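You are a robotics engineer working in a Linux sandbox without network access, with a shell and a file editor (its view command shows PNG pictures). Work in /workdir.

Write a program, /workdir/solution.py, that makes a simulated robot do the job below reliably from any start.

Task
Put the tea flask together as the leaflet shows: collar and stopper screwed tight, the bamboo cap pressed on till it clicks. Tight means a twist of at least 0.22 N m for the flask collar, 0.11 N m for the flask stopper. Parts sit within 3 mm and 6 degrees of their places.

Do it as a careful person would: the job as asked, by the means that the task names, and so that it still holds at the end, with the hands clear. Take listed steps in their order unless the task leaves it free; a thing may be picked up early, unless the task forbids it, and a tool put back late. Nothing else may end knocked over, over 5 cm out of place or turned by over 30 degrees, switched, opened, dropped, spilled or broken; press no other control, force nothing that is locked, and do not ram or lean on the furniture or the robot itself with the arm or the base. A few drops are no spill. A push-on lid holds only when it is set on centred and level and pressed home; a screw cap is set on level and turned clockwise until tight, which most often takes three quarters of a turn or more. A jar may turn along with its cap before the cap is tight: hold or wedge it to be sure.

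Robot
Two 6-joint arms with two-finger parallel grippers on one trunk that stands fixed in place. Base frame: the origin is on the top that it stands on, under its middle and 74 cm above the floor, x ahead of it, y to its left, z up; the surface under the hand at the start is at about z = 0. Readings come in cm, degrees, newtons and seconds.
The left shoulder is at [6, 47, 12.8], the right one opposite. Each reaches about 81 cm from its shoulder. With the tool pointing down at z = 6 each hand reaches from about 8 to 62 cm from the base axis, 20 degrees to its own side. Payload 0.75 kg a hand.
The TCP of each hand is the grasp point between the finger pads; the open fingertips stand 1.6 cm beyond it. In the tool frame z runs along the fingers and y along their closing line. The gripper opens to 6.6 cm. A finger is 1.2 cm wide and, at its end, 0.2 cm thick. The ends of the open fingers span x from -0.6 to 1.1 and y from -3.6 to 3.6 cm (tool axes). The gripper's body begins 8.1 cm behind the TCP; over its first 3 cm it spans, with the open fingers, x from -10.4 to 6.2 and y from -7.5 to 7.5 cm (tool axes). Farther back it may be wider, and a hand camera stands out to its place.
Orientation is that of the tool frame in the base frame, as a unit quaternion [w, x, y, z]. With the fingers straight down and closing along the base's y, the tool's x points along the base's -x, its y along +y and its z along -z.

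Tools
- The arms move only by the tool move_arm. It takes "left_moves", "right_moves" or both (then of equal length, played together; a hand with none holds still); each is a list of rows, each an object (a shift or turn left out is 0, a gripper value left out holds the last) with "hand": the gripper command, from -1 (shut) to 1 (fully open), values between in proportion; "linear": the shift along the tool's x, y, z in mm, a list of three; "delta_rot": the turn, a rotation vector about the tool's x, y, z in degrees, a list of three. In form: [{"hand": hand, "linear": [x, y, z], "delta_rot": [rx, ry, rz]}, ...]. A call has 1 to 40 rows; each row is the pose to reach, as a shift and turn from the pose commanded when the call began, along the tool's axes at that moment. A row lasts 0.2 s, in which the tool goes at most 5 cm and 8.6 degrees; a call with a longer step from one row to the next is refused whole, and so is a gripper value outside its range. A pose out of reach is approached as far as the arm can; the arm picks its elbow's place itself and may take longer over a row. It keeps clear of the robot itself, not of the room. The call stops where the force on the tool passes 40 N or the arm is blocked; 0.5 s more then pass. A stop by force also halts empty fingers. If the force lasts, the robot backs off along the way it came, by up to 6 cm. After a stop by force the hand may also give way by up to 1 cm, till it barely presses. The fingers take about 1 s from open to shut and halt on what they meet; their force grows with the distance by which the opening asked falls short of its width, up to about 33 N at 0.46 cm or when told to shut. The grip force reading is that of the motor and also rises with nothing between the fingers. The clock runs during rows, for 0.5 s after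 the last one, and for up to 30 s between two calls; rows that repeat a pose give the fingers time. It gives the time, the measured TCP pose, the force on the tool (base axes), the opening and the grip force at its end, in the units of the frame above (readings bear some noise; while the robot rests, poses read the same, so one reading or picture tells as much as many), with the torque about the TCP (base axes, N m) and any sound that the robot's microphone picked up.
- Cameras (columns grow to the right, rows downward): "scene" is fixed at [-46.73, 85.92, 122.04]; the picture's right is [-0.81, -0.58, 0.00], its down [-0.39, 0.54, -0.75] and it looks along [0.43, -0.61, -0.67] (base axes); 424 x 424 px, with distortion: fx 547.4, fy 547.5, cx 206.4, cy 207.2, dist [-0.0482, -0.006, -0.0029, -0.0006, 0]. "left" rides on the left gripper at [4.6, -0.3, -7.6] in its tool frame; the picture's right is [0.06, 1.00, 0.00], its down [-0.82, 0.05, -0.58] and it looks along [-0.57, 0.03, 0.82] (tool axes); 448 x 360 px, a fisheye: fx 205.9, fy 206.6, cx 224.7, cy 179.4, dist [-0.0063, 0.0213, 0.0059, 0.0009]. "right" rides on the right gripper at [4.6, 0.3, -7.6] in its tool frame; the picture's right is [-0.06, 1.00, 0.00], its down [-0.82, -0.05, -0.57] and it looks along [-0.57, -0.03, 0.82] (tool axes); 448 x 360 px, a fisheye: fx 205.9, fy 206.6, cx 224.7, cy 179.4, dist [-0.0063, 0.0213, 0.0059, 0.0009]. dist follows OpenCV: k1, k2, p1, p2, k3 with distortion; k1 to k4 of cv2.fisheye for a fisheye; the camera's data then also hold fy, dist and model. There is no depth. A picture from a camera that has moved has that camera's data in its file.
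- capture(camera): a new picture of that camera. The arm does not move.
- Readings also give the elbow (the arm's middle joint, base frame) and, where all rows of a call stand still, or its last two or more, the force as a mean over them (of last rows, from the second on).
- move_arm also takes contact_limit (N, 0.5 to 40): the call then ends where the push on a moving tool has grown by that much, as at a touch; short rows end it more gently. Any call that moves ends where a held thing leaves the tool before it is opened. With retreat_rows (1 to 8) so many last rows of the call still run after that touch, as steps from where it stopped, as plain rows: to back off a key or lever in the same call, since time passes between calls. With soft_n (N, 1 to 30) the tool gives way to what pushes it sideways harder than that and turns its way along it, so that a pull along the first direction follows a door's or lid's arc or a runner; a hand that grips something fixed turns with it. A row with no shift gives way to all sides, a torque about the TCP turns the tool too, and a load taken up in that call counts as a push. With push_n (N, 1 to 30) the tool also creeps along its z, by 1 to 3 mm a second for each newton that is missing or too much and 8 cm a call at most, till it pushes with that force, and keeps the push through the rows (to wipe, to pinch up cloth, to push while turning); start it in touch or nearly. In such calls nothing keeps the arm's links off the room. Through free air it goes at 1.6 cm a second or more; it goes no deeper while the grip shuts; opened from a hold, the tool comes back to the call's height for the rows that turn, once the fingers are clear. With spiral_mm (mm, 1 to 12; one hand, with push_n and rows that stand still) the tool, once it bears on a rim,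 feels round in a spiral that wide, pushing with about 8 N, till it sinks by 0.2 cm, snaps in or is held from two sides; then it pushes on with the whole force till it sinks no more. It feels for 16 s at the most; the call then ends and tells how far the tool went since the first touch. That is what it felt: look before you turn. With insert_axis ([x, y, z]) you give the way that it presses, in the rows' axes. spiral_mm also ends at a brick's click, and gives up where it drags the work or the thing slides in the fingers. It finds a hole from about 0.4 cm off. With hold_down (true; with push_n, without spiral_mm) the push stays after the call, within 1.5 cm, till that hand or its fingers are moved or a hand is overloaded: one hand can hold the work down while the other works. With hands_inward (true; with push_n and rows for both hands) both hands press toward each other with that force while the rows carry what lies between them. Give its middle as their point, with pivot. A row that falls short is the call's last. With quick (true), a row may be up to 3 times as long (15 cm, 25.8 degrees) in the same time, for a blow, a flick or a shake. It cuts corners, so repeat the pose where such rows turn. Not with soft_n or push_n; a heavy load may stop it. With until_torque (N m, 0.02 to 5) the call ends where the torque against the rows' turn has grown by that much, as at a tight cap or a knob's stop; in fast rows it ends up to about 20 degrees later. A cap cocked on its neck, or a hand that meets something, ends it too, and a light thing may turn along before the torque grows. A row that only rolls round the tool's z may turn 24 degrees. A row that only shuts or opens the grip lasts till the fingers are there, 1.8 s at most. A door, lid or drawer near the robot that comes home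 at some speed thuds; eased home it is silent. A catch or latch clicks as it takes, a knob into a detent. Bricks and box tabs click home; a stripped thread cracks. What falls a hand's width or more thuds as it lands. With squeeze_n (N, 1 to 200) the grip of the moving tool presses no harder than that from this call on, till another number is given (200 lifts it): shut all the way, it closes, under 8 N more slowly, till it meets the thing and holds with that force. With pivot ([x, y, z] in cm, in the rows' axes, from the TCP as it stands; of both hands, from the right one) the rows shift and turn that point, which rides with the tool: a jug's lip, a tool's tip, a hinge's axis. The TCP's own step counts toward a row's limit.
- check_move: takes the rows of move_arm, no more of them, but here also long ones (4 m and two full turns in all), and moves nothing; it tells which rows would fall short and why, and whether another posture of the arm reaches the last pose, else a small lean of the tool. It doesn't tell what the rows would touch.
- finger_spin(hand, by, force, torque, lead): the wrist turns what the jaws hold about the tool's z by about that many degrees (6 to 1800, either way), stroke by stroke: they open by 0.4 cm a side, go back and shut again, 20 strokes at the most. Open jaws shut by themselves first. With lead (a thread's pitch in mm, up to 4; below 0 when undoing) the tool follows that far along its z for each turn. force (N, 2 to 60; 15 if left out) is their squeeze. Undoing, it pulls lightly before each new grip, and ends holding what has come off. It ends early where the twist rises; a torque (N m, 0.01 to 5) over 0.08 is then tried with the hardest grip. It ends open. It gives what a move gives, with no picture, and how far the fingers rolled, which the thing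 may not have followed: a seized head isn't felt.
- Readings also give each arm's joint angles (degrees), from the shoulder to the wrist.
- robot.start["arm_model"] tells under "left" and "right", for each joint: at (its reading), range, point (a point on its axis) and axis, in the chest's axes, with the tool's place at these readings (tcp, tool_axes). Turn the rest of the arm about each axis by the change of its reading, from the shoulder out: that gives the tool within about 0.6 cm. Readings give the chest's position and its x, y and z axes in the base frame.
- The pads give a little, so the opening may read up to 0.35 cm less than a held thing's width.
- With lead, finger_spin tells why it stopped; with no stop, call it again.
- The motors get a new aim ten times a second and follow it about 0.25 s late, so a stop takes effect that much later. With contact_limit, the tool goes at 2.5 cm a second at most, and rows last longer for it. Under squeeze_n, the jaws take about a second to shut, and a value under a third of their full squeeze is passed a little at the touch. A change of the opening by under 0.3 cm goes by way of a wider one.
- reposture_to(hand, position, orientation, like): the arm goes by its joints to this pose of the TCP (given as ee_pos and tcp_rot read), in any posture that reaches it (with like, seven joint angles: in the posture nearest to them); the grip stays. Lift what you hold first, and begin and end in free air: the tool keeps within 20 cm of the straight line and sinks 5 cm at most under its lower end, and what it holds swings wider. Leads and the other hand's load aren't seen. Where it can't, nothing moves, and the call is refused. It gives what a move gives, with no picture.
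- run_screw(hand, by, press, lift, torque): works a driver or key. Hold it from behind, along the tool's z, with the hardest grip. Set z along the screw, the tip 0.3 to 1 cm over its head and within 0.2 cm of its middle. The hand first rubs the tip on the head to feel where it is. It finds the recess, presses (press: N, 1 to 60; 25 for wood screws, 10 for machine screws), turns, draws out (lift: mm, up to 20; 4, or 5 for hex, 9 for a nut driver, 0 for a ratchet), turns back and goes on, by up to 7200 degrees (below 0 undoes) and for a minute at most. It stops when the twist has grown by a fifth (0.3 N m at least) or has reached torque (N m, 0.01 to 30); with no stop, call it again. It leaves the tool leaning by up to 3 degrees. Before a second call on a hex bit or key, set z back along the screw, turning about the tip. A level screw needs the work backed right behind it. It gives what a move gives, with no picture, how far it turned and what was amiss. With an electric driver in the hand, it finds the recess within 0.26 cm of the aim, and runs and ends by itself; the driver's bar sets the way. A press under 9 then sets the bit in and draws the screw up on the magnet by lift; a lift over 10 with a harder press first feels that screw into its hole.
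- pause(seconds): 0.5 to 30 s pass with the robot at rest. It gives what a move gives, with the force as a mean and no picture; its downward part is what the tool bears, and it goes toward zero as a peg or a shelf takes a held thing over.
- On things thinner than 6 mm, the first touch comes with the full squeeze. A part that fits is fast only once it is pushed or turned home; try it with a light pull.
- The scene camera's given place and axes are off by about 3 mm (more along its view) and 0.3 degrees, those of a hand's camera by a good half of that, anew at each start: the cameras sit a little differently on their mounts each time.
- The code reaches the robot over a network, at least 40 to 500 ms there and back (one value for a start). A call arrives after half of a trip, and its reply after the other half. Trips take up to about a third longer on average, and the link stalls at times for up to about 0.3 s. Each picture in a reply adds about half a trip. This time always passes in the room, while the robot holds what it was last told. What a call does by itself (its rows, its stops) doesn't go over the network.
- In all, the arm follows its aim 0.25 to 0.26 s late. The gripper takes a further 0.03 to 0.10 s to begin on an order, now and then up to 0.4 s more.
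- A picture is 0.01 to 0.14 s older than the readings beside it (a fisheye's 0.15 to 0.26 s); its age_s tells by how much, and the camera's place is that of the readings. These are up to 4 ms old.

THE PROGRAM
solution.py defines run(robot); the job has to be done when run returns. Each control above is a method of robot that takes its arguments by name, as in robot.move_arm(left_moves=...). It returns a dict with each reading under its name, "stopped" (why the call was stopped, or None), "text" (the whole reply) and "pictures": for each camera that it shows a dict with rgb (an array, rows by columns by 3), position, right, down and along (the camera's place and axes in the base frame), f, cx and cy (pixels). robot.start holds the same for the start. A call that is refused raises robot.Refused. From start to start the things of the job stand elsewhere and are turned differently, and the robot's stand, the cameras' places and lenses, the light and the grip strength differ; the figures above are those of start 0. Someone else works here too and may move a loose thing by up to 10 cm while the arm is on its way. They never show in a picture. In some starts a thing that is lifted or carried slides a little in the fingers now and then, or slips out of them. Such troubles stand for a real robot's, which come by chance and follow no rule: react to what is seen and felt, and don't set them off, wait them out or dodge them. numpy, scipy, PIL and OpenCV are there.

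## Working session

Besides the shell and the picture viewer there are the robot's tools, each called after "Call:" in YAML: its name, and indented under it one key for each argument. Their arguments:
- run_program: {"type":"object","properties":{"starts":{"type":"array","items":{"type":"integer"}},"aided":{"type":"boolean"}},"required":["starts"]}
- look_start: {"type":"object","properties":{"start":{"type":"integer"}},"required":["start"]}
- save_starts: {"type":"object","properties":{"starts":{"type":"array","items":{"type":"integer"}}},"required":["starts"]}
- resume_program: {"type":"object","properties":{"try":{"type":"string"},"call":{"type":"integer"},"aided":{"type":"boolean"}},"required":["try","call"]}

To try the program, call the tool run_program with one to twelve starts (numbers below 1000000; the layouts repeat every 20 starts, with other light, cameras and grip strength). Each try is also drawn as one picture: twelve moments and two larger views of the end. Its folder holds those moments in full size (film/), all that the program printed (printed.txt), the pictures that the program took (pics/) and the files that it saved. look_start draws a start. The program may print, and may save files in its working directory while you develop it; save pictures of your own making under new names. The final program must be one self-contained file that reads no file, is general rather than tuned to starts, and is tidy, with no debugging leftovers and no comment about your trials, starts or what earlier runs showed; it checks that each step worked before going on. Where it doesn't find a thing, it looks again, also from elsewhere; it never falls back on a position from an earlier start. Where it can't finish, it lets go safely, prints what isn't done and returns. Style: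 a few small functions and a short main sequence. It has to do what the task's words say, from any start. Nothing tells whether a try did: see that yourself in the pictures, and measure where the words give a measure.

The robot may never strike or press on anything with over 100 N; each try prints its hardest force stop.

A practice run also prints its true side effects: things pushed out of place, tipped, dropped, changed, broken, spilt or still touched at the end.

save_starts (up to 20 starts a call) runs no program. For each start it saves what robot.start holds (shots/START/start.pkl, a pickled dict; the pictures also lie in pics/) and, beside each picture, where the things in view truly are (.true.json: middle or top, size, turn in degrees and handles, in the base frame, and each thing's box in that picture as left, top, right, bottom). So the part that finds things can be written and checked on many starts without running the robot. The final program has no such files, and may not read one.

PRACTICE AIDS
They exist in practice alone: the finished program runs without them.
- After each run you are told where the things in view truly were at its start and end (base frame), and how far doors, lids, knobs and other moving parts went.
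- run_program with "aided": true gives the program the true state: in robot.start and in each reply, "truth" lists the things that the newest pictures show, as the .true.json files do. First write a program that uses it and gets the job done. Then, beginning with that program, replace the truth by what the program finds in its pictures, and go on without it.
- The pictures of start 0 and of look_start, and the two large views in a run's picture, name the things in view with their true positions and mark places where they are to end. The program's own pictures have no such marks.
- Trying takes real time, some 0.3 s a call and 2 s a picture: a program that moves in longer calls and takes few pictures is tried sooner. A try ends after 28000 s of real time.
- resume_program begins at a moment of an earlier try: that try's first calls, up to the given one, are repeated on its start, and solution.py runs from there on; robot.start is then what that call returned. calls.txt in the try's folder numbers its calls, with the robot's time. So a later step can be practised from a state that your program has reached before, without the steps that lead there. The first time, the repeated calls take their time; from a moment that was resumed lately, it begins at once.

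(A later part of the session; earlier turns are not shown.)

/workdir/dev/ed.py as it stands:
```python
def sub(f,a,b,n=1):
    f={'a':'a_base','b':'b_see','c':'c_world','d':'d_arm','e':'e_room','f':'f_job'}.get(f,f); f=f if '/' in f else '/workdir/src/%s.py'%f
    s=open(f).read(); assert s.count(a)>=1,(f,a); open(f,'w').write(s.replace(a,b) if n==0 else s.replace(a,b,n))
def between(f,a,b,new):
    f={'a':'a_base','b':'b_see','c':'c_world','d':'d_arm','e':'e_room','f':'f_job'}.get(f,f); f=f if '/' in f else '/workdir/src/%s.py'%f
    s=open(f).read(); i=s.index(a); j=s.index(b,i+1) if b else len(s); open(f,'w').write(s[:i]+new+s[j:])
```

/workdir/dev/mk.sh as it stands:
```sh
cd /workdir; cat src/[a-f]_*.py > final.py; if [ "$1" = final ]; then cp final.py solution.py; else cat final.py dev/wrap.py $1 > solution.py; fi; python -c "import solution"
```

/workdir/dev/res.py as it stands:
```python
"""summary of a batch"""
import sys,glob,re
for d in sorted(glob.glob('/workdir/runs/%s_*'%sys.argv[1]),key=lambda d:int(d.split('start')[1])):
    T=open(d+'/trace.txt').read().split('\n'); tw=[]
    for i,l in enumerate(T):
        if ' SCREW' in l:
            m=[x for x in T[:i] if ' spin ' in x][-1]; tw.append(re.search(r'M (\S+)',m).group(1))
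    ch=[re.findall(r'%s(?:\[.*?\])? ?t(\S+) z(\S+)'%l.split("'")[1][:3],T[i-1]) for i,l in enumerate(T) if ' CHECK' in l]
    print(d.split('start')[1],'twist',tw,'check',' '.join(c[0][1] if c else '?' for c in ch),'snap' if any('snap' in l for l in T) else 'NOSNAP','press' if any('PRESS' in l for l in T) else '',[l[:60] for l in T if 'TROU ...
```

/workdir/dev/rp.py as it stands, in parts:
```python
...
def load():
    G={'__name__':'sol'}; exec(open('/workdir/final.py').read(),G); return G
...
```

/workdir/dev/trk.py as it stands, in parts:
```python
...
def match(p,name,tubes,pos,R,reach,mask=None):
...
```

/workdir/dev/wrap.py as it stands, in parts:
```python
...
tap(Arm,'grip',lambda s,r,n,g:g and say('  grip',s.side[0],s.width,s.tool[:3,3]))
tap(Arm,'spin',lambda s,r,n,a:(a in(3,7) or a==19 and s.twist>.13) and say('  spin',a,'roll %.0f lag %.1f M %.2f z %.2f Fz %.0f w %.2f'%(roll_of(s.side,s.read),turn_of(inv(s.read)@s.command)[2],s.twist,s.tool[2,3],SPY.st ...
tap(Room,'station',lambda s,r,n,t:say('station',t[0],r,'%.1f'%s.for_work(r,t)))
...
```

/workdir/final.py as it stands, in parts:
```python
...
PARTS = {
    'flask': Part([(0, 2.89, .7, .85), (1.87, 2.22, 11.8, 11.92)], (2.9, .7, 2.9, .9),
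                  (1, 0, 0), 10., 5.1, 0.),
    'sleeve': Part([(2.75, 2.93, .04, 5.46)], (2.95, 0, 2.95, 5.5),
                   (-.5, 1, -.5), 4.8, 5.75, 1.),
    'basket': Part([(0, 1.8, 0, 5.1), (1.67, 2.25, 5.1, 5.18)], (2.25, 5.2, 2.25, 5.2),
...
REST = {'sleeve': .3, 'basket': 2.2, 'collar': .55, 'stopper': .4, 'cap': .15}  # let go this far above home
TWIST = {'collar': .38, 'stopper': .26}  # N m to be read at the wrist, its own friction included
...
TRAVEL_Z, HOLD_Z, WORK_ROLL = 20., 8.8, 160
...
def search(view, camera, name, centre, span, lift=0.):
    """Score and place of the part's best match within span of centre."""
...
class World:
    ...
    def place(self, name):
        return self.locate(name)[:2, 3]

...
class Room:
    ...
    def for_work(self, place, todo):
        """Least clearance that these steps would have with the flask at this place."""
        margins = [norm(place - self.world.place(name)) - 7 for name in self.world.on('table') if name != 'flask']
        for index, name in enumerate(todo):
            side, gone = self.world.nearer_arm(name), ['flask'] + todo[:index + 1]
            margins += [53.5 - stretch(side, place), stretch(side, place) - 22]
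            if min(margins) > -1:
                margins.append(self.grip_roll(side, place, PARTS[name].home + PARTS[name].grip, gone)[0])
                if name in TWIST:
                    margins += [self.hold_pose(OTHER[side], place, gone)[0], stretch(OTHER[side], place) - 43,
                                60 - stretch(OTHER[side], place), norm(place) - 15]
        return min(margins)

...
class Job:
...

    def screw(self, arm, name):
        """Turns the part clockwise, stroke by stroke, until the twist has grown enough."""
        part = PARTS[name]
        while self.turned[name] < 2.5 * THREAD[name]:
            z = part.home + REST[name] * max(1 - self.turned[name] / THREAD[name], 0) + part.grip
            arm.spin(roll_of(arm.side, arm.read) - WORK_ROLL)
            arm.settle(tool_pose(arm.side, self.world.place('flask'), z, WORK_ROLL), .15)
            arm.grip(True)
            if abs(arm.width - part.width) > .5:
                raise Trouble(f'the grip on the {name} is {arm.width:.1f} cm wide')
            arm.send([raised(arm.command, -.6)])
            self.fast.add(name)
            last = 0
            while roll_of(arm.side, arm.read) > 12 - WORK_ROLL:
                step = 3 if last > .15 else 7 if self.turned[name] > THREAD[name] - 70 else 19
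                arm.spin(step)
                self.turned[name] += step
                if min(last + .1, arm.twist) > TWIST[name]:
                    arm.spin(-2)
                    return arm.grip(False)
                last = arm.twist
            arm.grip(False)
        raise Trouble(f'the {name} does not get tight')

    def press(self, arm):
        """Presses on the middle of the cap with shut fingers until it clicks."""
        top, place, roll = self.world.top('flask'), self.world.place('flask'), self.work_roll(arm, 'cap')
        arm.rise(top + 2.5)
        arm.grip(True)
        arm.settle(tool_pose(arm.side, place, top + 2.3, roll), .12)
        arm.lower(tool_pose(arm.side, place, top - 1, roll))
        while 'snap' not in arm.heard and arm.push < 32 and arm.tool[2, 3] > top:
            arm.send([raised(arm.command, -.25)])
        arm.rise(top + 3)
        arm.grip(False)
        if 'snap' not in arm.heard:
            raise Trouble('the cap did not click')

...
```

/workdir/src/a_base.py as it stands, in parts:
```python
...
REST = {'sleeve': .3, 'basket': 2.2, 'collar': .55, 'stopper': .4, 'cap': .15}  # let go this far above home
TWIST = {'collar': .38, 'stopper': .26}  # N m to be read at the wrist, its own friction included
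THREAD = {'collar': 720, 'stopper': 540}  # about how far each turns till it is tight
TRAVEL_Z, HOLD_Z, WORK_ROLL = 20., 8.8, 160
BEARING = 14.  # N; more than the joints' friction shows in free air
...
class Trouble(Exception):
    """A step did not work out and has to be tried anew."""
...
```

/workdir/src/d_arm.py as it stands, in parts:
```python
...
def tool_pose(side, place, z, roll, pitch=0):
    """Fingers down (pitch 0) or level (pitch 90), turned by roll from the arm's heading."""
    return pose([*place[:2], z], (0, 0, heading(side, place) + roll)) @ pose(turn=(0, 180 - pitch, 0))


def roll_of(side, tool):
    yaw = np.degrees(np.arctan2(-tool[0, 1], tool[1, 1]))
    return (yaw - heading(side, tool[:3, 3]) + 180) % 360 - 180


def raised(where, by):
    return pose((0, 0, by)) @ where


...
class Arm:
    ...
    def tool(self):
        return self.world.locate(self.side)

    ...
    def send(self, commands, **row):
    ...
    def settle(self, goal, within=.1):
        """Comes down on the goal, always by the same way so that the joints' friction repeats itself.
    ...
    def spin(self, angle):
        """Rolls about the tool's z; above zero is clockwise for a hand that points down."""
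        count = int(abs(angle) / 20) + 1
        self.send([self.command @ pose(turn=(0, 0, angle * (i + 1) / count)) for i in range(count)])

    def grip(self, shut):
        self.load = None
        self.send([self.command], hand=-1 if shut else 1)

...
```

Call:
resume_program:
  try: "020_start110"
  call: 344
  aided: true

```text
start 110: the program ran to its end; ended at 604 s after 64 calls; force stops 0; side effects: flask body is still touched; picture: runs/022_start110/film.png
truly, at the start (base frame, cm): glass flask middle [29.3, 0.5, 6.0], turned 32.0 degrees; grip sleeve middle [17.1, 8.2, 2.8], turned 139.0 degrees; leaf basket middle [20.3, -16.7, 2.7], turned -45.0 degrees; flask collar middle [16.3, -2.7, 1.5], turned -100.0 degrees; flask stopper middle [38.3, -11.1, 1.2], turned -83.0 degrees; bamboo flask cap middle [29.2, -14.4, 1.7], turned -27.0 degrees; tea flask leaflet middle [53.9, -5.9, 13.3], turned -91.0 degrees
truly, at the end (base frame, cm): glass flask middle [26.6, 0.0, 6.2], turned 30.0 degrees; grip sleeve middle [26.6, 0.1, 4.0], turned 146.0 degrees; leaf basket middle [26.7, -0.2, 9.6], turned -43.0 degrees; flask collar middle [26.8, -0.4, 12.4], turned -119.0 degrees; flask stopper middle [26.9, -0.5, 14.0], turned 117.0 degrees; bamboo flask cap middle [29.2, -14.4, 1.7], turned -27.0 degrees; tea flask leaflet middle [53.9, -5.9, 13.3], turned -91.0 degrees
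0.05 z 16.68 Fz -0 w 3.17 j6 -27.1 [('fla', 30.0), ('col', -117.0), ('sto', -162.0)] [12.8, 15.2]
19 M 0.06 z 16.66 Fz 0 w 3.17 j6 -8.3 [('fla', 30.0), ('col', -117.0), ('sto', 179.0)] [12.8, 15.2]
19 M -0.01 z 16.65 Fz -0 w 3.17 j6 10.7 [('fla', 30.0), ('col', -117.0), ('sto', 160.0)] [12.7, 15.2]
19 M 0.08 z 16.63 Fz 4 w 3.17 j6 29.5 [('fla', 30.0), ('col', -117.0), ('sto', 141.0)] [12.7, 15.1]
7 M 0.13 z 16.62 Fz 5 w 3.17 j6 36.2 [('fla', 30.0), ('col', -117.0), ('sto', 135.0)] [12.7, 15.1]
7 M 0.19 z 16.57 Fz -0 w 3.17 j6 42.7 [('fla', 30.0), ('col', -117.0), ('sto', 129.0)] [12.7, 15.1]
7 M 0.23 z 16.57 Fz -0 w 3.17 j6 49.3 [('fla', 30.0), ('col', -117.0), ('sto', 123.0)] [12.7, 15.1]
7 M 0.33 z 16.57 Fz 0 w 3.17 j6 55.8 [('fla', 30.0), ('col', -118.0), ('sto', 118.0)] [12.7, 15.1]
7 M 0.21 z 16.57 Fz -0 w 3.21 j6 63.5 [('fla', 30.0), ('col', -119.0), ('sto', 117.0)] [12.7, 15.1]
3 M 0.23 z 16.56 Fz 3 w 3.22 j6 66.7 [('fla', 30.0), ('col', -119.0), ('sto', 116.0)] [12.7, 15.1]
3 M 0.18 z 16.55 Fz 3 w 3.22 j6 70.1 [('fla', 30.0), ('col', -119.0), ('sto', 116.0)] [12.7, 15.1]
3 M 0.10 z 16.54 Fz -0 w 3.22 j6 73.5 [('fla', 30.0), ('col', -119.0), ('sto', 116.0)] [12.7, 15.1]
3 M -0.03 z 16.57 Fz 1 w 3.19 j6 77.0 [('fla', 30.0), ('col', -119.0), ('sto', 117.0)] [12.7, 15.1]
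3 M 0.04 z 16.56 Fz 1 w 3.18 j6 79.8 [('fla', 30.0), ('col', -119.0), ('sto', 117.0)] [12.7, 15.1]
3 M 0.09 z 16.55 Fz 1 w 3.17 j6 82.4 [('fla', 30.0), ('col', -119.0), ('sto', 116.0)] [12.7, 15.1]
3 M 0.22 z 16.55 Fz 5 w 3.17 j6 84.8 [('fla', 30.0), ('col', -119.0), ('sto', 116.0)] [12.7, 15.1]
3 M 0.27 z 16.55 Fz -1 w 3.17 j6 87.3 [('fla', 30.0), ('col', -119.0), ('sto', 116.0)] [12.7, 15.1]
3 M 0.30 z 16.59 Fz 1 w 3.17 j6 90.6 [('fla', 30.0), ('col', -119.0), ('sto', 116.0)] [12.7, 15.1]
3 M -0.08 z 16.57 Fz -0 w 2.95 j6 95.4 [('fla', 30.0), ('col', -119.0), ('sto', 116.0)] [12.7, 15.1]
3 M 0.00 z 16.59 Fz -0 w 2.11 j6 98.0 [('fla', 30.0), ('col', -119.0), ('sto', 117.0)] [12.7, 15.3]
3 M -0.02 z 16.64 Fz -2 w 0.00 j6 98.1 [('fla', 30.0), ('col', -119.0), ('sto', 117.0)] [12.7, 15.3]
3 M -0.01 z 16.56 Fz -3 w 0.00 j6 100.7 [('fla', 30.0), ('col', -119.0), ('sto', 117.0)] [12.7, 15.3]
3 M 0.04 z 16.57 Fz -2 w 0.00 j6 103.6 [('fla', 30.0), ('col', -119.0), ('sto', 117.0)] [12.7, 15.3]
3 M -0.02 z 16.58 Fz -4 w 0.00 j6 106.6 [('fla', 30.0), ('col', -119.0), ('sto', 117.0)] [12.7, 15.3]
3 M 0.01 z 16.59 Fz -2 w 0.00 j6 109.8 [('fla', 30.0), ('col', -119.0), ('sto', 117.0)] [12.7, 15.3]
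```

```bash
cd /workdir/dev; cat > scr.py <<'E'
"""per screw: total turn and grip heights"""
import pickle,glob,re,sys,numpy as np
for b in sys.argv[1:]:
  for d in sorted(glob.glob('../runs/%s_*'%b)):
    L=pickle.load(open(d+'/log.pkl','rb'))[0]; T=open(d+'/trace.txt').read().split('\n'); out=[]
    for l in T:
        m=re.match(r"(\d+) SCREW \['(\w+)'\] (\d+)",l)
        if m:
            i,n=int(m[1]),int(m[3]); tot=[]; gz=[]; mx=[]
            for j in range(i-n+1,i+1):
                k=L[j]['k']; s='left' if 'left_moves' in k else 'right'; r=L[j]['r']
                if s+'_moves' not in k: continue
                if k[s+'_moves'][-1].get('hand')==-1: tot.append(0); mx.append(0)
                a=k[s+'_moves'][-1]['delta_rot'][2]
                if 2.5<a<20 and r[s+'_gripper_width']<6: tot[-1]+=a; mx[-1]=max(mx[-1],r[s+'_wrist_torque'][2])
            for a,c in zip(T,T[1:]):
                g=re.match(r'(\d+)\s+grip \w \S+ \[(.*)\]',c)
                if g and i-n<int(g[1])<=i:
                    z=float(g[2].split()[2]); q=re.search(r'settle .*?\[(.*?)\] miss \[(.*?)\]',a)
                    gz.append('%.2f'%z+('(%+.2f%+.2f)'%(-float(q[2].split()[2]),z-float(q[1].split()[2])) if q else ''))
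            out.append('%s %s=%.0f M%s %s'%(m[2][:3],'+'.join('%.0f'%t for t in tot),sum(tot),'/'.join('%.2f'%x for x in mx if x>.2),' '.join(gz) if m[2]=='stopper' else ''))
    print(d.split('/')[-1],' | '.join(out))
E
python scr.py 018 019 020
```

```text
018_start11 col 323+323+85=731 M0.40  | sto 304+242=546 M0.36 16.21(+0.22+0.11) 15.61(-0.17-0.26)
018_start12 col 323+323+88=734 M0.54  | sto 323+223=546 M0.44 16.25(+0.22+0.15) 15.68(-0.09-0.18) | sto 10=10 M0.38 15.28(-0.36-0.42)
018_start13 col 323+323+85=731 M0.45  | sto 323+155=478 M0.41 15.87(-0.22-0.23) 15.51(-0.34-0.35)
018_start14 col 323+323+88=734 M0.55  | sto 323+223=546 M0.48 16.44(+0.35+0.34) 15.88(+0.30+0.02)
018_start15 col 323+323+88=734 M0.55  | sto 323+221=544 M0.33 16.09(+0.16-0.01) 15.67(+0.02-0.19)
018_start16 col 304+304+126=734 M0.46  | sto 323+223=546 M0.44 16.16(+0.18+0.06) 15.83(-0.02-0.03)
018_start17 col 323+323+85=731 M0.43  | sto 323+221=544 M0.36 15.85(-0.24-0.25) 15.86(+0.02+0.00)
018_start18 col 323+323+102=748 M0.50  | sto 323+224=547 M0.40 16.09(+0.08-0.01) 15.71(-0.01-0.15)
018_start19 
018_start23 col 323+323+85=731 M0.49  | sto 323+223=546 M0.52 16.17(+0.21+0.07) 15.48(-0.36-0.38)
018_start29 
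018_start5 
019_start25 col 323+323+88=734 M0.62  | sto 323+223=546 M0.50 16.26(+0.31+0.16) 15.70(-0.01-0.16)
019_start29 col 323+323+85=731 M0.47  | sto 323+220=543 M0.45 16.22(+0.09+0.12) 15.73(+0.16-0.13)
019_start33 col 323+323+85=731 M0.48  | sto 323+221=544 M0.28 16.56(+0.45+0.46) 15.89(+0.02+0.03)
019_start34 col 323+323+88=734 M0.40  | sto 323+158=481 M0.35 16.41(+0.35+0.31) 15.49(-0.21-0.37)
019_start38 col 323+323+102=748 M0.52  | sto 323+237=560 M0.45 15.79(-0.06-0.31) 15.74(-0.11-0.12)
019_start39 col 323+323+111=757 M0.46  | sto 323+223=546 M0.52 15.98(+0.02-0.12) 15.96(+0.12+0.10)
019_start41 col 323+323+88=734 M0.51  | sto 323+220=543 M0.33 16.33(+0.23+0.23) 15.81(+0.20-0.05)
019_start42 col 323+323+88=734 M0.57  | sto 323+224=547 M0.32 16.37(+0.29+0.27) 15.82(+0.21-0.04)
020_start100 col 323+323+85=731 M0.43  | sto 323+223=546 M0.40 16.07(-0.03-0.03) 15.58(+0.00-0.28)
020_start101 col 323+323+85=731 M0.46  | sto 323+214=537 M0.27 16.21(+0.14+0.11) 15.98(+0.27+0.12)
020_start102 col 323+323+88=734 M0.49  | sto 323+237=560 M0.27 16.20(+0.14+0.10) 16.14(+0.31+0.28)
020_start103 col 323+323+85=731 M0.40  | sto 323+237=560 M0.38 16.28(+0.33+0.18) 15.80(+0.26-0.06)
020_start104 col 323+323+85=731 M0.41  | sto 323+175=498 M0.27 16.12(+0.06+0.02) 15.45(-0.27-0.41)
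020_start105 col 323+323+88=734 M0.47  | sto 323+217=540 M0.27 16.55(+0.44+0.45) 15.81(+0.18-0.05)
020_start106 col 323+323+85=731 M0.49  | sto 323+223=546 M0.40 16.26(+0.30+0.16) 15.89(+0.23+0.03)
020_start107 col 323+323+85=731 M0.47  | sto 323+223=546 M0.46 15.72(-0.35-0.38) 15.48(-0.36-0.38)
020_start108 col 323+323+88=734 M0.57  | sto 323+220=543 M0.34 15.92(-0.08-0.18) 15.60(-0.17-0.26)
020_start109 col 323+323+88=734 M0.53  | sto 323+234=557 M0.48 16.04(-0.07-0.06) 16.15(+0.27+0.29)
020_start110 col 323+323+85=731 M0.45  | sto 323+41=364 M0.29 16.15(+0.17+0.05) 15.36(-0.10-0.50)
020_start111 col 323+323+85=731 M0.45  | sto 304+242=546 M0.41 16.34(+0.25+0.24) 15.64(-0.11-0.23)
```

```bash
cd /workdir/dev; tail -12 ../runs/020_start101/trace.txt | cut -c1-200; python - <<'E'
import pickle,glob,re
for d in sorted(glob.glob('../runs/020_*')):
    L=pickle.load(open(d+'/log.pkl','rb'))[0]
    j=[i for i,e in enumerate(L) if 'snap' in str(e['r'].get('heard') or '')]
    o=[]
    for i in range(j[0]-2,j[0]+4):
        k=L[i]['k']; s='left' if 'left_moves' in k else 'right'; r=L[i]['r']
        if s+'_force' in r:o.append('%s%.2f/%.0f/%.1f'%('*' if i in j else '',r[s+'_ee_pos'][2],r[s+'_force'][2],r[s+'_gripper_width']))
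    print(d[-3:],len(j),' '.join(o),L[j[0]]['r']['heard'])
E
```

```text
369       learn [ 0.15  0.13  0.24 -0.15 -0.23  0.2 ]
370       learn [-0.22  0.05  0.08 -0.15 -0.07 -0.12]
371       learn [ 0.06 -0.02  0.49 -0.56 -0.14  0.03]
372   settle l 4 [20.03  3.26 18.38] miss [-0.04  0.04  0.06 -0.23  0.01  0.04] lag [-0.06 -0.04  0.98]
373   see l [46, 25, 39] sle t0.5 z1.19 col t0.7 z10.75 cap t0.6 z15.89
379   lower l 6 [19.99  3.24 13.57] miss [-0.    0.07 -1.3   1.3   0.23 -0.12] F [2.6, -7.6, 11.9]
380 !! {'heard': 'snap'}
380 SET_ON ['cap'] 16 calls t=642
383   see l [52, 19, 66] sle t0.5 z1.19 col t0.8 z10.75 cap t0.3 z12.49
383 CHECK ['cap'] 3 calls t=646
384 MOUNT ['cap'] 34 calls t=649
386 LET_GO [] 2 calls t=651
100 1 15.28/8/5.4 15.25/13/5.4 *15.16/13/5.4 15.14/15/5.4 15.15/0/6.6 20.68/-8/6.6 snap
101 1 14.81/8/5.4 14.78/12/5.4 *14.81/-0/6.6 19.06/-6/6.6 20.30/-3/6.6 snap
102 1 17.82/6/0.0 17.79/10/0.0 *17.69/10/0.0 17.71/19/0.0 20.29/-5/0.0 20.43/-2/6.6 snap
103 1 15.46/7/5.4 15.44/8/5.4 *15.39/15/5.4 14.57/-0/6.6 21.11/-7/6.6 22.14/5/6.6 snap
104 1 15.93/4/5.4 14.65/12/5.4 *14.56/16/5.4 14.56/-0/6.6 19.32/-5/6.6 20.30/-5/6.6 snap
105 1 15.96/9/5.4 15.93/13/5.4 *15.81/15/5.4 15.00/-1/6.6 19.50/-6/6.6 20.31/6/6.6 snap
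106 1 15.75/4/5.4 15.51/11/5.4 *15.16/15/5.4 15.03/16/5.4 13.94/3/6.6 19.85/-6/6.6 snap
107 1 17.54/11/0.0 17.48/13/0.0 *17.44/15/0.0 19.63/-6/0.0 20.07/2/6.6 20.09/4/6.6 snap
108 1 16.42/4/5.4 15.06/1/5.4 *14.90/13/5.4 14.90/1/6.6 19.23/-6/6.6 20.96/4/6.6 snap
109 1 15.41/5/5.3 15.39/10/5.3 *15.29/13/5.3 14.60/5/6.6 21.01/-8/6.6 21.51/6/6.6 snap
110 1 14.94/10/5.4 14.93/11/5.4 *14.81/13/5.4 13.55/5/6.6 20.66/-7/6.6 20.80/4/6.6 snap
111 1 15.55/8/5.3 15.43/12/5.3 *15.37/14/5.3 15.34/4/6.6 19.95/-5/6.6 21.00/5/6.6 snap
```

```bash
cd /workdir; cat > solution.py <<'E'
import numpy as np
def run(robot):
    S='left'
    def mv(lin=(0,0,0),rz=0,n=1,**k):
        return robot.move_arm(**{S+'_moves':[dict(k,linear=[x*(i+1)/n for x in lin],delta_rot=[0,0,rz*(i+1)/n]) for i in range(n)]})
    def tr(r,tag):
        T={t['name'].split()[-1]:t for t in robot.capture(camera='scene').get('truth') or []}
        print(tag,'z %.2f Fz %.0f w %.2f'%(r[S+'_ee_pos'][2],r[S+'_force'][2],r[S+'_gripper_width']),r.get('heard'),[(n[:3],T[n]['foot_top_z']) for n in ('flask','collar','cap') if n in T])
    r=mv(); tr(r,'rest')
    r=mv(hand=-1); tr(r,'grip')
    r=mv((0,0,-40),n=5); tr(r,'up')
    r=mv((0,0,40),n=8); tr(r,'down')
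    for i in range(3): r=mv((0,0,5),n=2); tr(r,'press')
    r=mv(hand=1); tr(r,'open')
    r=mv((0,0,-80),n=5); tr(r,'up')
E
```

```text
(no output)
```

Call:
resume_program:
  try: "020_start101"
  call: 380
  aided: true

```text
start 101: the program ran to its end; ended at 660 s after 18 calls; force stops 0; side effects: none; picture: runs/023_start101/film.png
truly, at the start (base frame, cm): glass flask middle [19.3, -14.1, 6.0], turned -177.0 degrees; grip sleeve middle [24.1, -4.1, 2.8], turned 118.0 degrees; leaf basket middle [31.7, -27.6, 2.7], turned 70.0 degrees; flask collar middle [13.1, 16.9, 1.5], turned -177.0 degrees; flask stopper middle [15.5, -6.0, 1.2], turned 22.0 degrees; bamboo flask cap middle [33.3, 13.0, 1.7], turned 157.0 degrees; long mould wall middle [40.0, 50.5, 3.6], turned -93.0 degrees; dark wedge middle [31.2, 46.0, 1.9], turned -100.0 degrees; short mould wall middle [32.0, 55.0, 1.8], turned -10.0 degrees; press block middle [23.0, 52.0, 3.1], turned -96.0 degrees; iron mould bed middle [31.0, 71.0, 1.9], turned -90.0 degrees; brick mould leaflet middle [59.4, 71.0, 13.3], turned -90.0 degrees; steel lock bar middle [42.5, 73.0, 0.5], turned -2.0 degrees; tea flask leaflet middle [55.8, -8.2, 13.3], turned -93.0 degrees
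truly, at the end (base frame, cm): glass flask middle [19.5, 3.4, 6.0], turned -166.0 degrees; grip sleeve middle [19.6, 3.4, 3.8], turned -154.0 degrees; bamboo flask cap middle [19.5, 3.4, 14.3], turned 140.0 degrees; tea flask leaflet middle [55.8, -8.2, 13.3], turned -93.0 degrees
rest z 14.82 Fz 1 w 6.61 None [('fla', [0.0, 12.0]), ('cap', [12.6, 16.0])]
grip z 14.82 Fz 1 w 5.39 None [('fla', [0.0, 12.0]), ('cap', [12.6, 16.0])]
up z 17.33 Fz -8 w 5.39 None [('fla', [2.4, 14.6]), ('cap', [15.0, 18.6])]
down z 14.85 Fz 13 w 5.39 None [('fla', [0.0, 12.1]), ('cap', [12.6, 16.1])]
press z 14.82 Fz 17 w 5.39 None [('fla', [0.0, 12.1]), ('cap', [12.6, 16.2])]
press z 14.42 Fz 18 w 5.38 None [('fla', [0.0, 12.1]), ('cap', [12.6, 16.1])]
press z 14.21 Fz 18 w 5.38 None [('fla', [0.0, 12.1]), ('cap', [12.6, 16.1])]
open z 14.21 Fz -0 w 6.60 None [('fla', [0.0, 12.0]), ('cap', [12.6, 16.0])]
up z 20.07 Fz -6 w 6.60 None [('fla', [0.0, 12.0]), ('cap', [12.6, 16.0])]
```

```bash
cd /workdir/dev; python - <<'E'
from ed import *
between('a',"TWIST = {","TRAVEL_Z",'''# twist: N m to be read at the wrist, its own friction included; turn: about how far the thread runs;
# grip: height of the TCP over the part's bottom, such that the fingertips clear what is below.
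Thread = namedtuple('Thread', 'twist turn grip')
THREADS = {'collar': Thread(.37, 720, 2.3), 'stopper': Thread(.22, 530, 3.3)}
''')
sub('e','in TWIST','in THREADS',0)
between('f','    def screw(self','    def press(self','''    def regrip(self, arm, name, z):
        """Takes the part on the flask with the wrist wound back; tells whether the fingers have it."""
        arm.spin(roll_of(arm.side, arm.read) - WORK_ROLL)
        arm.settle(tool_pose(arm.side, self.world.place('flask'), z, WORK_ROLL), .15)
        arm.grip(True)
        return abs(arm.width - PARTS[name].width) < .5

    def stroke(self, arm, name, floor, wary):
        """Turns the part clockwise while the wrist can and the hand is above floor; tells whether it got tight."""
        thread, last = THREADS[name], 0
        arm.send([raised(arm.command, -.2 if wary else -.6)])
        while roll_of(arm.side, arm.read) > 12 - WORK_ROLL and arm.tool[2, 3] > floor:
            step = 3 if last > .15 else 7 if wary or self.turned[name] > thread.turn - 70 else 19
            arm.spin(step)
            self.turned[name] += step
            if min(last + .1, arm.twist) > thread.twist:
                arm.spin(-2)
                return True
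            last = arm.twist
        return False

    def screw(self, arm, name):
        """Screws the part down till it is tight twice in a row, as a hand that rubs also feels a twist."""
        thread, tight, misses, allowance = THREADS[name], False, 0, 0
        seated = PARTS[name].home + thread.grip
        for _ in range(12):
            before, was_tight = self.turned[name], tight
            if self.regrip(arm, name, seated + allowance + REST[name] * max(1 - before / thread.turn, 0)):
                self.fast.add(name)
                tight = self.stroke(arm, name, seated - .45, was_tight)
                allowance += .2 * (arm.tool[2, 3] < seated - .45)
            else:
                misses, allowance = misses + 1, allowance - .2
            arm.grip(False)
            if tight and was_tight and 0 < self.turned[name] - before < 30:
                return
            if misses > 1:
                raise Trouble(f'the fingers do not find the {name} on the flask')
        raise Trouble(f'the {name} does not get tight')

''')
sub('f','TWIST','THREADS',0)
E
grep -n "TWIST\|THREAD\b" ../src/*; sh mk.sh; sed -i 's/a in(3,7) or/a in(3,) or/' wrap.py; sh mk.sh
```

```text
(no output)
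```

Call:
run_program:
  starts: [112,113,114,115,116,117,118,119,120,124,130,127]

```text
start 112: the program ran to its end; ended at 575 s after 397 calls; force stops 0; side effects: none; picture: runs/024_start112/film.png
truly, at the start (base frame, cm): glass flask middle [30.8, -14.8, 6.0], turned -168.0 degrees; grip sleeve middle [24.3, 4.0, 2.8], turned 117.0 degrees; leaf basket middle [35.4, -28.4, 2.7], turned -174.0 degrees; flask collar middle [30.2, 15.0, 1.5], turned -117.0 degrees; flask stopper middle [38.8, -0.4, 1.2], turned -149.0 degrees; bamboo flask cap middle [18.6, -8.5, 1.7], turned 73.0 degrees; dark wedge middle [31.1, 46.0, 1.9], turned -100.0 degrees; long mould wall middle [40.0, 50.5, 3.6], turned -93.0 degrees; press block middle [23.0, 52.0, 3.1], turned -96.0 degrees; short mould wall middle [32.0, 55.0, 1.8], turned -10.0 degrees; iron mould bed middle [31.0, 71.0, 1.9], turned -90.0 degrees; steel lock bar middle [42.5, 73.0, 0.5], turned -2.0 degrees; brick mould leaflet middle [59.3, 71.0, 13.3], turned -90.0 degrees
truly, at the end (base frame, cm): glass flask middle [16.5, 1.4, 6.0], turned -148.0 degrees; grip sleeve middle [16.5, 1.4, 3.8], turned -18.0 degrees; leaf basket middle [16.5, 1.4, 9.5], turned -139.0 degrees; flask collar middle [16.5, 1.4, 12.2], turned -160.0 degrees; bamboo flask cap middle [16.5, 1.4, 14.2], turned -3.0 degrees; dark wedge middle [31.1, 46.0, 1.9], turned -100.0 degrees; press block middle [23.0, 52.0, 3.1], turned -96.0 degrees; short mould wall middle [32.0, 55.0, 1.8], turned -10.0 degrees; long mould wall middle [40.0, 50.5, 3.6], turned -93.0 degrees
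real 654

start 113: the program ran to its end; ended at 832 s after 529 calls; force stops 0; side effects: none; picture: runs/024_start113/film.png
truly, at the start (base frame, cm): glass flask middle [17.3, 15.8, 6.0], turned 47.0 degrees; grip sleeve middle [18.9, -7.8, 2.8], turned -17.0 degrees; leaf basket middle [22.0, 1.9, 2.7], turned -163.0 degrees; flask collar middle [29.7, 2.5, 1.5], turned -83.0 degrees; flask stopper middle [32.3, -17.4, 1.2], turned 65.0 degrees; bamboo flask cap middle [28.1, 12.2, 1.7], turned 107.0 degrees; tea flask leaflet middle [51.8, -5.1, 13.3], turned -89.0 degrees; dark wedge middle [26.2, 51.0, 1.9], turned -100.0 degrees; long mould wall middle [35.0, 55.5, 3.6], turned -93.0 degrees
truly, at the end (base frame, cm): glass flask middle [16.8, 2.7, 6.0], turned 36.0 degrees; grip sleeve middle [16.8, 2.7, 3.8], turned 100.0 degrees; flask collar middle [16.8, 2.7, 12.2], turned -61.0 degrees; bamboo flask cap middle [16.8, 2.7, 14.2], turned 94.0 degrees; dark wedge middle [26.2, 51.0, 1.9], turned -100.0 degrees; press block middle [18.0, 57.0, 3.1], turned -96.0 degrees; long mould wall middle [35.0, 55.5, 3.6], turned -93.0 degrees; short mould wall middle [27.0, 60.0, 1.8], turned -10.0 degrees
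Mounting the sleeve: the sleeve was moved
Mounting the collar: the collar left the fingers
real 845

start 114: the program ran to its end; ended at 626 s after 386 calls; force stops 0; side effects: none; picture: runs/024_start114/film.png
truly, at the start (base frame, cm): glass flask middle [17.0, -6.0, 6.0], turned 112.0 degrees; grip sleeve middle [28.9, 7.4, 2.8], turned 154.0 degrees; leaf basket middle [35.6, -3.5, 2.7], turned -88.0 degrees; flask collar middle [24.7, 30.9, 1.5], turned 108.0 degrees; flask stopper middle [30.6, -21.1, 1.2], turned 35.0 degrees; bamboo flask cap middle [14.2, 7.4, 1.7], turned 166.0 degrees; tea flask leaflet middle [54.8, 1.5, 13.3], turned -84.0 degrees
truly, at the end (base frame, cm): glass flask middle [22.4, -1.2, 6.0], turned 105.0 degrees; grip sleeve middle [22.4, -1.2, 3.8], turned 53.0 degrees; flask collar middle [22.4, -1.2, 12.2], turned 68.0 degrees; bamboo flask cap middle [22.4, -1.2, 14.2], turned -106.0 degrees; dark wedge middle [31.2, 51.0, 1.9], turned -100.0 degrees; press block middle [23.0, 57.0, 3.1], turned -96.0 degrees
real 706

start 115: the program ran to its end; ended at 613 s after 413 calls; force stops 0; side effects: none; picture: runs/024_start115/film.png
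truly, at the start (base frame, cm): glass flask middle [26.4, 2.1, 6.0], turned 98.0 degrees; grip sleeve middle [15.2, -10.0, 2.8], turned -58.0 degrees; leaf basket middle [24.0, -8.9, 2.7], turned 80.0 degrees; flask collar middle [21.2, 31.6, 1.5], turned -87.0 degrees; flask stopper middle [18.8, 14.0, 1.2], turned 100.0 degrees; bamboo flask cap middle [13.8, 2.1, 1.7], turned -22.0 degrees; tea flask leaflet middle [51.1, 0.4, 13.3], turned -87.0 degrees
truly, at the end (base frame, cm): glass flask middle [25.9, 0.5, 6.0], turned 95.0 degrees; grip sleeve middle [26.0, 0.5, 3.8], turned -55.0 degrees; leaf basket middle [25.9, 0.4, 9.5], turned -146.0 degrees; flask collar middle [25.9, 0.5, 12.2], turned -119.0 degrees; flask stopper middle [25.9, 0.5, 13.9], turned -77.0 degrees; bamboo flask cap middle [25.9, 0.5, 14.2], turned -34.0 degrees; dark wedge middle [26.2, 51.0, 1.9], turned -100.0 degrees; press block middle [18.0, 57.0, 3.1], turned -96.0 degrees; long mould wall middle [35.0, 55.5, 3.6], turned -93.0 degrees; short mould wall middle [27.0, 60.0, 1.8], turned -10.0 degrees
Mounting the cap: the cap is not where it was
real 737

start 116: the program ran to its end; ended at 735 s after 432 calls; force stops 0; side effects: none; picture: runs/024_start116/film.png
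truly, at the start (base frame, cm): glass flask middle [35.7, 3.4, 6.0], turned -175.0 degrees; grip sleeve middle [26.5, -11.9, 2.8], turned 128.0 degrees; leaf basket middle [36.9, -4.4, 2.7], turned 67.0 degrees; flask collar middle [17.0, 15.7, 1.5], turned -167.0 degrees; flask stopper middle [14.5, -7.3, 1.2], turned -168.0 degrees; bamboo flask cap middle [32.6, -24.9, 1.7], turned 27.0 degrees; tea flask leaflet middle [57.9, -8.0, 13.3], turned -91.0 degrees; dark wedge middle [31.2, 36.0, 1.9], turned -100.0 degrees; press block middle [23.0, 42.0, 3.1], turned -96.0 degrees; long mould wall middle [40.0, 40.5, 3.6], turned -93.0 degrees
truly, at the end (base frame, cm): glass flask middle [27.4, -0.1, 6.0], turned 167.0 degrees; grip sleeve middle [27.4, -0.2, 3.8], turned 126.0 degrees; leaf basket middle [27.4, -0.1, 9.5], turned 106.0 degrees; flask collar middle [27.4, -0.1, 12.2], turned 163.0 degrees; flask stopper middle [27.4, -0.1, 13.9], turned -5.0 degrees; bamboo flask cap middle [27.4, -0.1, 14.2], turned 57.0 degrees; press block middle [23.0, 42.0, 3.1], turned -96.0 degrees; dark wedge middle [31.2, 36.0, 1.9], turned -100.0 degrees; long mould wall middle [40.0, 40.5, 3.6], turned -93.0 degrees
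real 854

start 117: the program ran to its end; ended at 605 s after 394 calls; force stops 0; side effects: none; picture: runs/024_start117/film.png
truly, at the start (base frame, cm): glass flask middle [37.3, -12.5, 6.0], turned -121.0 degrees; grip sleeve middle [23.0, 1.2, 2.8], turned -143.0 degrees; leaf basket middle [38.9, 0.5, 2.7], turned 162.0 degrees; flask collar middle [30.8, 16.0, 1.5], turned 134.0 degrees; flask stopper middle [25.7, -13.2, 1.2], turned -179.0 degrees; bamboo flask cap middle [20.2, -19.6, 1.7], turned 97.0 degrees; tea flask leaflet middle [57.1, 2.3, 13.3], turned -91.0 degrees
truly, at the end (base frame, cm): glass flask middle [18.3, -2.0, 6.0], turned -98.0 degrees; grip sleeve middle [18.3, -2.0, 3.8], turned 62.0 degrees; leaf basket middle [18.4, -2.0, 9.5], turned 123.0 degrees; flask collar middle [18.3, -2.0, 12.2], turned 97.0 degrees; bamboo flask cap middle [18.3, -2.0, 14.2], turned 109.0 degrees
real 705

start 118: the program ran to its end; ended at 667 s after 418 calls; force stops 0; side effects: none; picture: runs/024_start118/film.png
truly, at the start (base frame, cm): glass flask middle [30.6, -10.5, 6.0], turned -88.0 degrees; grip sleeve middle [12.3, 16.8, 2.8], turned 176.0 degrees; leaf basket middle [23.6, 10.4, 2.7], turned 47.0 degrees; flask collar middle [21.0, -3.4, 1.5], turned 82.0 degrees; flask stopper middle [16.2, -15.2, 1.2], turned -126.0 degrees; bamboo flask cap middle [21.6, 29.5, 1.7], turned 93.0 degrees; tea flask leaflet middle [50.8, -4.8, 13.3], turned -79.0 degrees; dark wedge middle [26.2, 41.0, 1.9], turned -100.0 degrees
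truly, at the end (base frame, cm): glass flask middle [28.2, 0.5, 6.0], turned -83.0 degrees; grip sleeve middle [28.2, 0.5, 3.8], turned 171.0 degrees; flask collar middle [28.2, 0.5, 12.2], turned 125.0 degrees; bamboo flask cap middle [28.2, 0.5, 14.2], turned 79.0 degrees; dark wedge middle [26.2, 41.0, 1.9], turned -100.0 degrees; press block middle [18.0, 47.0, 3.1], turned -96.0 degrees; short mould wall middle [27.0, 50.0, 1.8], turned -10.0 degrees; long mould wall middle [35.0, 45.5, 3.6], turned -93.0 degrees
Mounting the stopper: the stopper is not where it was
real 748

start 119: the program ran to its end; ended at 777 s after 428 calls; force stops 0; side effects: none; picture: runs/024_start119/film.png
truly, at the start (base frame, cm): glass flask middle [36.2, -0.6, 6.0], turned 79.0 degrees; grip sleeve middle [34.4, 16.1, 2.8], turned -72.0 degrees; leaf basket middle [10.9, 11.5, 2.7], turned 167.0 degrees; flask collar middle [33.8, 27.2, 1.5], turned -125.0 degrees; flask stopper middle [13.0, -21.1, 1.2], turned -116.0 degrees; bamboo flask cap middle [25.5, -11.9, 1.7], turned 167.0 degrees; tea flask leaflet middle [54.7, -1.7, 13.3], turned -87.0 degrees; dark wedge middle [31.2, 46.0, 1.9], turned -100.0 degrees; long mould wall middle [40.0, 50.5, 3.6], turned -93.0 degrees
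truly, at the end (base frame, cm): glass flask middle [25.1, -0.1, 6.0], turned 77.0 degrees; grip sleeve middle [25.1, -0.2, 3.8], turned -106.0 degrees; leaf basket middle [25.0, -0.1, 9.5], turned 167.0 degrees; flask collar middle [25.1, -0.1, 12.2], turned -177.0 degrees; flask stopper middle [25.1, -0.1, 13.9], turned 58.0 degrees; bamboo flask cap middle [25.1, -0.1, 14.2], turned 174.0 degrees; dark wedge middle [31.2, 46.0, 1.9], turned -100.0 degrees; press block middle [23.0, 52.0, 3.1], turned -96.0 degrees; short mould wall middle [32.0, 55.0, 1.8], turned -10.0 degrees; long mould wall middle [40.0, 50.5, 3.6], turned -93.0 degrees
Mounting the cap: the cap left the fingers
real 840

start 120: the program ran to its end; ended at 593 s after 388 calls; force stops 0; side effects: none; picture: runs/024_start120/film.png
truly, at the start (base frame, cm): glass flask middle [21.0, 9.6, 6.0], turned 135.0 degrees; grip sleeve middle [17.0, -2.9, 2.8], turned 36.0 degrees; leaf basket middle [27.7, -7.0, 2.7], turned 118.0 degrees; flask collar middle [38.7, 8.4, 1.5], turned -30.0 degrees; flask stopper middle [32.6, -18.0, 1.2], turned 54.0 degrees; bamboo flask cap middle [14.5, -17.3, 1.7], turned -179.0 degrees; tea flask leaflet middle [48.2, -22.8, 13.3], turned -94.0 degrees; dark wedge middle [31.2, 26.0, 1.9], turned -100.0 degrees; long mould wall middle [40.0, 30.5, 3.6], turned -93.0 degrees; press block middle [23.0, 32.0, 3.1], turned -96.0 degrees; short mould wall middle [32.0, 35.0, 1.8], turned -10.0 degrees
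truly, at the end (base frame, cm): glass flask middle [23.7, 1.1, 6.0], turned 132.0 degrees; grip sleeve middle [23.7, 1.2, 3.8], turned -141.0 degrees; leaf basket middle [23.6, 1.2, 9.5], turned -153.0 degrees; flask collar middle [23.7, 1.1, 12.2], turned -62.0 degrees; bamboo flask cap middle [23.7, 1.1, 14.2], turned 176.0 degrees; press block middle [23.0, 32.0, 3.1], turned -96.0 degrees; dark wedge middle [31.2, 26.0, 1.9], turned -100.0 degrees; long mould wall middle [40.0, 30.5, 3.6], turned -93.0 degrees; tea flask leaflet middle [48.2, -22.8, 13.3], turned -94.0 degrees; iron mould bed middle [31.0, 51.0, 1.9], turned -90.0 degrees
real 700

start 124: the program ran to its end; ended at 622 s after 386 calls; force stops 0; side effects: none; picture: runs/024_start124/film.png
truly, at the start (base frame, cm): glass flask middle [16.7, 16.6, 6.0], turned -119.0 degrees; grip sleeve middle [22.7, 6.8, 2.8], turned -92.0 degrees; leaf basket middle [31.6, -6.9, 2.7], turned 133.0 degrees; flask collar middle [41.5, 26.2, 1.5], turned 175.0 degrees; flask stopper middle [31.6, 4.9, 1.2], turned -98.0 degrees; bamboo flask cap middle [21.0, -8.9, 1.7], turned -104.0 degrees; tea flask leaflet middle [53.0, -13.7, 13.3], turned -72.0 degrees; dark wedge middle [31.2, 46.0, 1.9], turned -100.0 degrees; long mould wall middle [40.0, 50.5, 3.6], turned -93.0 degrees; press block middle [23.0, 52.0, 3.1], turned -96.0 degrees; short mould wall middle [32.0, 55.0, 1.8], turned -10.0 degrees
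truly, at the end (base frame, cm): glass flask middle [16.9, -2.3, 6.0], turned -132.0 degrees; grip sleeve middle [16.9, -2.2, 3.8], turned -109.0 degrees; leaf basket middle [16.9, -2.2, 9.5], turned 147.0 degrees; flask collar middle [16.9, -2.3, 12.2], turned 113.0 degrees; flask stopper middle [16.9, -2.3, 13.9], turned 143.0 degrees; bamboo flask cap middle [16.9, -2.3, 14.2], turned -32.0 degrees; dark wedge middle [31.2, 46.0, 1.9], turned -100.0 degrees; press block middle [23.0, 52.0, 3.1], turned -96.0 degrees; short mould wall middle [32.0, 55.0, 1.8], turned -10.0 degrees; long mould wall middle [40.0, 50.5, 3.6], turned -93.0 degrees
real 724

start 130: the program ran to its end; ended at 570 s after 417 calls; force stops 0; side effects: none; picture: runs/024_start130/film.png
truly, at the start (base frame, cm): glass flask middle [29.3, 0.5, 6.0], turned 32.0 degrees; grip sleeve middle [17.1, 8.2, 2.8], turned 139.0 degrees; leaf basket middle [20.3, -16.7, 2.7], turned -45.0 degrees; flask collar middle [16.3, -2.7, 1.5], turned -100.0 degrees; flask stopper middle [38.3, -11.1, 1.2], turned -83.0 degrees; bamboo flask cap middle [29.2, -14.4, 1.7], turned -27.0 degrees; tea flask leaflet middle [53.9, -5.9, 13.3], turned -91.0 degrees
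truly, at the end (base frame, cm): glass flask middle [26.9, 0.1, 6.0], turned 25.0 degrees; grip sleeve middle [26.9, 0.0, 3.8], turned 144.0 degrees; leaf basket middle [26.8, 0.0, 9.5], turned -49.0 degrees; flask collar middle [26.9, 0.1, 12.2], turned -117.0 degrees; bamboo flask cap middle [26.9, 0.1, 14.2], turned -15.0 degrees
real 660

start 127: the program ran to its end; ended at 732 s after 442 calls; force stops 0; side effects: none; picture: runs/024_start127/film.png
truly, at the start (base frame, cm): glass flask middle [19.1, -29.6, 6.0], turned 26.0 degrees; grip sleeve middle [23.3, 19.8, 2.8], turned -64.0 degrees; leaf basket middle [33.0, -18.4, 2.7], turned 16.0 degrees; flask collar middle [37.7, 26.2, 1.5], turned -121.0 degrees; flask stopper middle [32.2, -8.9, 1.2], turned 18.0 degrees; bamboo flask cap middle [30.6, 8.9, 1.7], turned -143.0 degrees; long mould wall middle [40.0, 50.5, 3.6], turned -93.0 degrees; dark wedge middle [31.2, 46.0, 1.9], turned -100.0 degrees; short mould wall middle [32.0, 55.0, 1.8], turned -10.0 degrees; press block middle [23.0, 52.0, 3.1], turned -96.0 degrees; brick mould leaflet middle [59.4, 71.0, 13.3], turned -90.0 degrees; iron mould bed middle [31.0, 71.0, 1.9], turned -90.0 degrees; steel lock bar middle [42.5, 73.0, 0.5], turned -2.0 degrees
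truly, at the end (base frame, cm): glass flask middle [18.8, -2.7, 6.0], turned 68.0 degrees; grip sleeve middle [18.8, -2.8, 3.8], turned -86.0 degrees; leaf basket middle [18.8, -2.7, 9.5], turned 40.0 degrees; flask collar middle [18.8, -2.7, 12.2], turned -167.0 degrees; bamboo flask cap middle [18.8, -2.7, 14.2], turned -154.0 degrees; dark wedge middle [31.2, 46.0, 1.9], turned -100.0 degrees; press block middle [23.0, 52.0, 3.1], turned -96.0 degrees; short mould wall middle [32.0, 55.0, 1.8], turned -10.0 degrees; long mould wall middle [40.0, 50.5, 3.6], turned -93.0 degrees
Mounting the sleeve: the flask left the fingers
Mounting the sleeve: the sleeve was moved
real 824
```

```bash
cd /workdir/dev; python scr.py 024; python res.py 024
```

```text
024_start112 col 323+323+94+10=750 M0.48/0.53  | sto 323+214+10=547 M0.25/0.37 16.37(+0.13-0.03) 15.89(-0.26-0.27) 15.63(-0.36-0.37)
024_start113 col 323+323+88+10=744 M0.50/0.64  | sto 323+214+10=547 M0.24/0.27 16.80(+0.44+0.40) 16.16(-0.00+0.00) 15.73(-0.28-0.27)
024_start114 col 323+323+85+10=741 M0.45/0.49  | sto 323+217+10=550 M0.26/0.34 16.44(+0.06+0.04) 15.83(-0.16-0.33) 15.62(-0.28-0.38)
024_start115 col 323+323+85+10=741 M0.43/0.68  | sto 323+214+10=547 M0.24/0.44 16.70(+0.29+0.30) 16.34(+0.41+0.18) 16.19(+0.25+0.19)
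024_start116 col 304+304+140+10=758 M0.51/0.81  | sto 323+217+0+10+10=560 M0.24/0.49/0.54 16.16(-0.20-0.24) 16.22(+0.09+0.06) 15.47(-0.26-0.53) 16.05(-0.20-0.15) 15.77(-0.30-0.43)
024_start117 col 323+304+104+10=741 M0.42/0.52  | sto 323+204+13=540 M0.23/0.35 16.42(+0.03+0.02) 16.31(+0.31+0.15) 15.92(-0.07-0.08)
024_start118 col 323+323+88+10=744 M0.45/0.61  | sto 323+214+10=547 M0.23/0.52 16.19(+0.03-0.21) 15.87(-0.29-0.29) 15.77(-0.23-0.23)
024_start119 col 323+323+88+10=744 M0.39/0.53  | sto 323+218+10=551 M0.26/0.45 16.82(+0.43+0.42) 16.16(+0.23+0.00) 15.94(-0.04-0.06)
024_start120 col 323+323+85+10=741 M0.43/0.56  | sto 323+228+10=561 M0.24/0.37 16.74(+0.34+0.34) 16.16(+0.05+0.00) 16.05(+0.19+0.05)
024_start124 col 323+323+85+10=741 M0.45/0.57  | sto 323+220+10=553 M0.23/0.24 16.43(+0.32+0.03) 15.96(-0.17-0.20) 15.98(+0.00-0.02)
024_start127 col 323+323+85+13=744 M0.45/0.55  | sto 323+194+17+10=544 M0.24/0.25 16.30(-0.00-0.10) 15.72(-0.25-0.44) 15.71(-0.31-0.50) 16.19(+0.06-0.01)
024_start130 col 323+323+91+10=747 M0.55/0.75  | sto 323+217+10=550 M0.25/0.58 16.56(+0.20+0.16) 16.05(-0.12-0.11) 15.80(-0.16-0.20)
112 twist ['0.44', '0.37'] check 1.17 6.87 10.74 12.72 12.30 snap press []
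113 twist ['0.54', '0.27'] check 1.09 6.87 10.70 12.66 12.34 snap  ['54 TROUBLE in pick the sleeve was moved', '232 TROUBLE in set_on the collar left the fingers']
114 twist ['0.48', '0.34'] check 1.21 6.94 10.64 12.71 12.30 snap  []
115 twist ['0.68', '0.44'] check 1.20 6.96 10.70 12.69 12.36 snap  ['356 TROUBLE in pick the cap is not where it was']
116 twist ['0.81', '0.54'] check 1.11 6.89 10.65 12.67 12.34 snap press []
117 twist ['0.52', '0.35'] check 1.10 6.80 10.61 12.61 12.26 snap  []
118 twist ['0.61', '0.52'] check 1.13 7.04 10.66 12.64 12.28 snap  ['259 TROUBLE in pick the stopper is not where it was']
119 twist ['0.53', '0.45'] check 1.14 7.00 10.75 12.72 12.34 snap press ['364 TROUBLE in set_on the cap left the fingers']
120 twist ['0.56', '0.37'] check 1.19 6.97 10.70 12.74 12.35 snap  []
124 twist ['0.57', '0.24'] check 1.19 6.91 10.61 12.68 12.27 snap  []
127 twist ['0.39', '0.25'] check 1.13 6.91 10.60 12.61 12.26 snap  ['33 TROUBLE in set_down the flask left the fingers', '82 TROUBLE in pick the sleeve was moved']
130 twist ['0.75', '0.58'] check 1.11 6.99 10.74 12.68 12.26 snap press []
```

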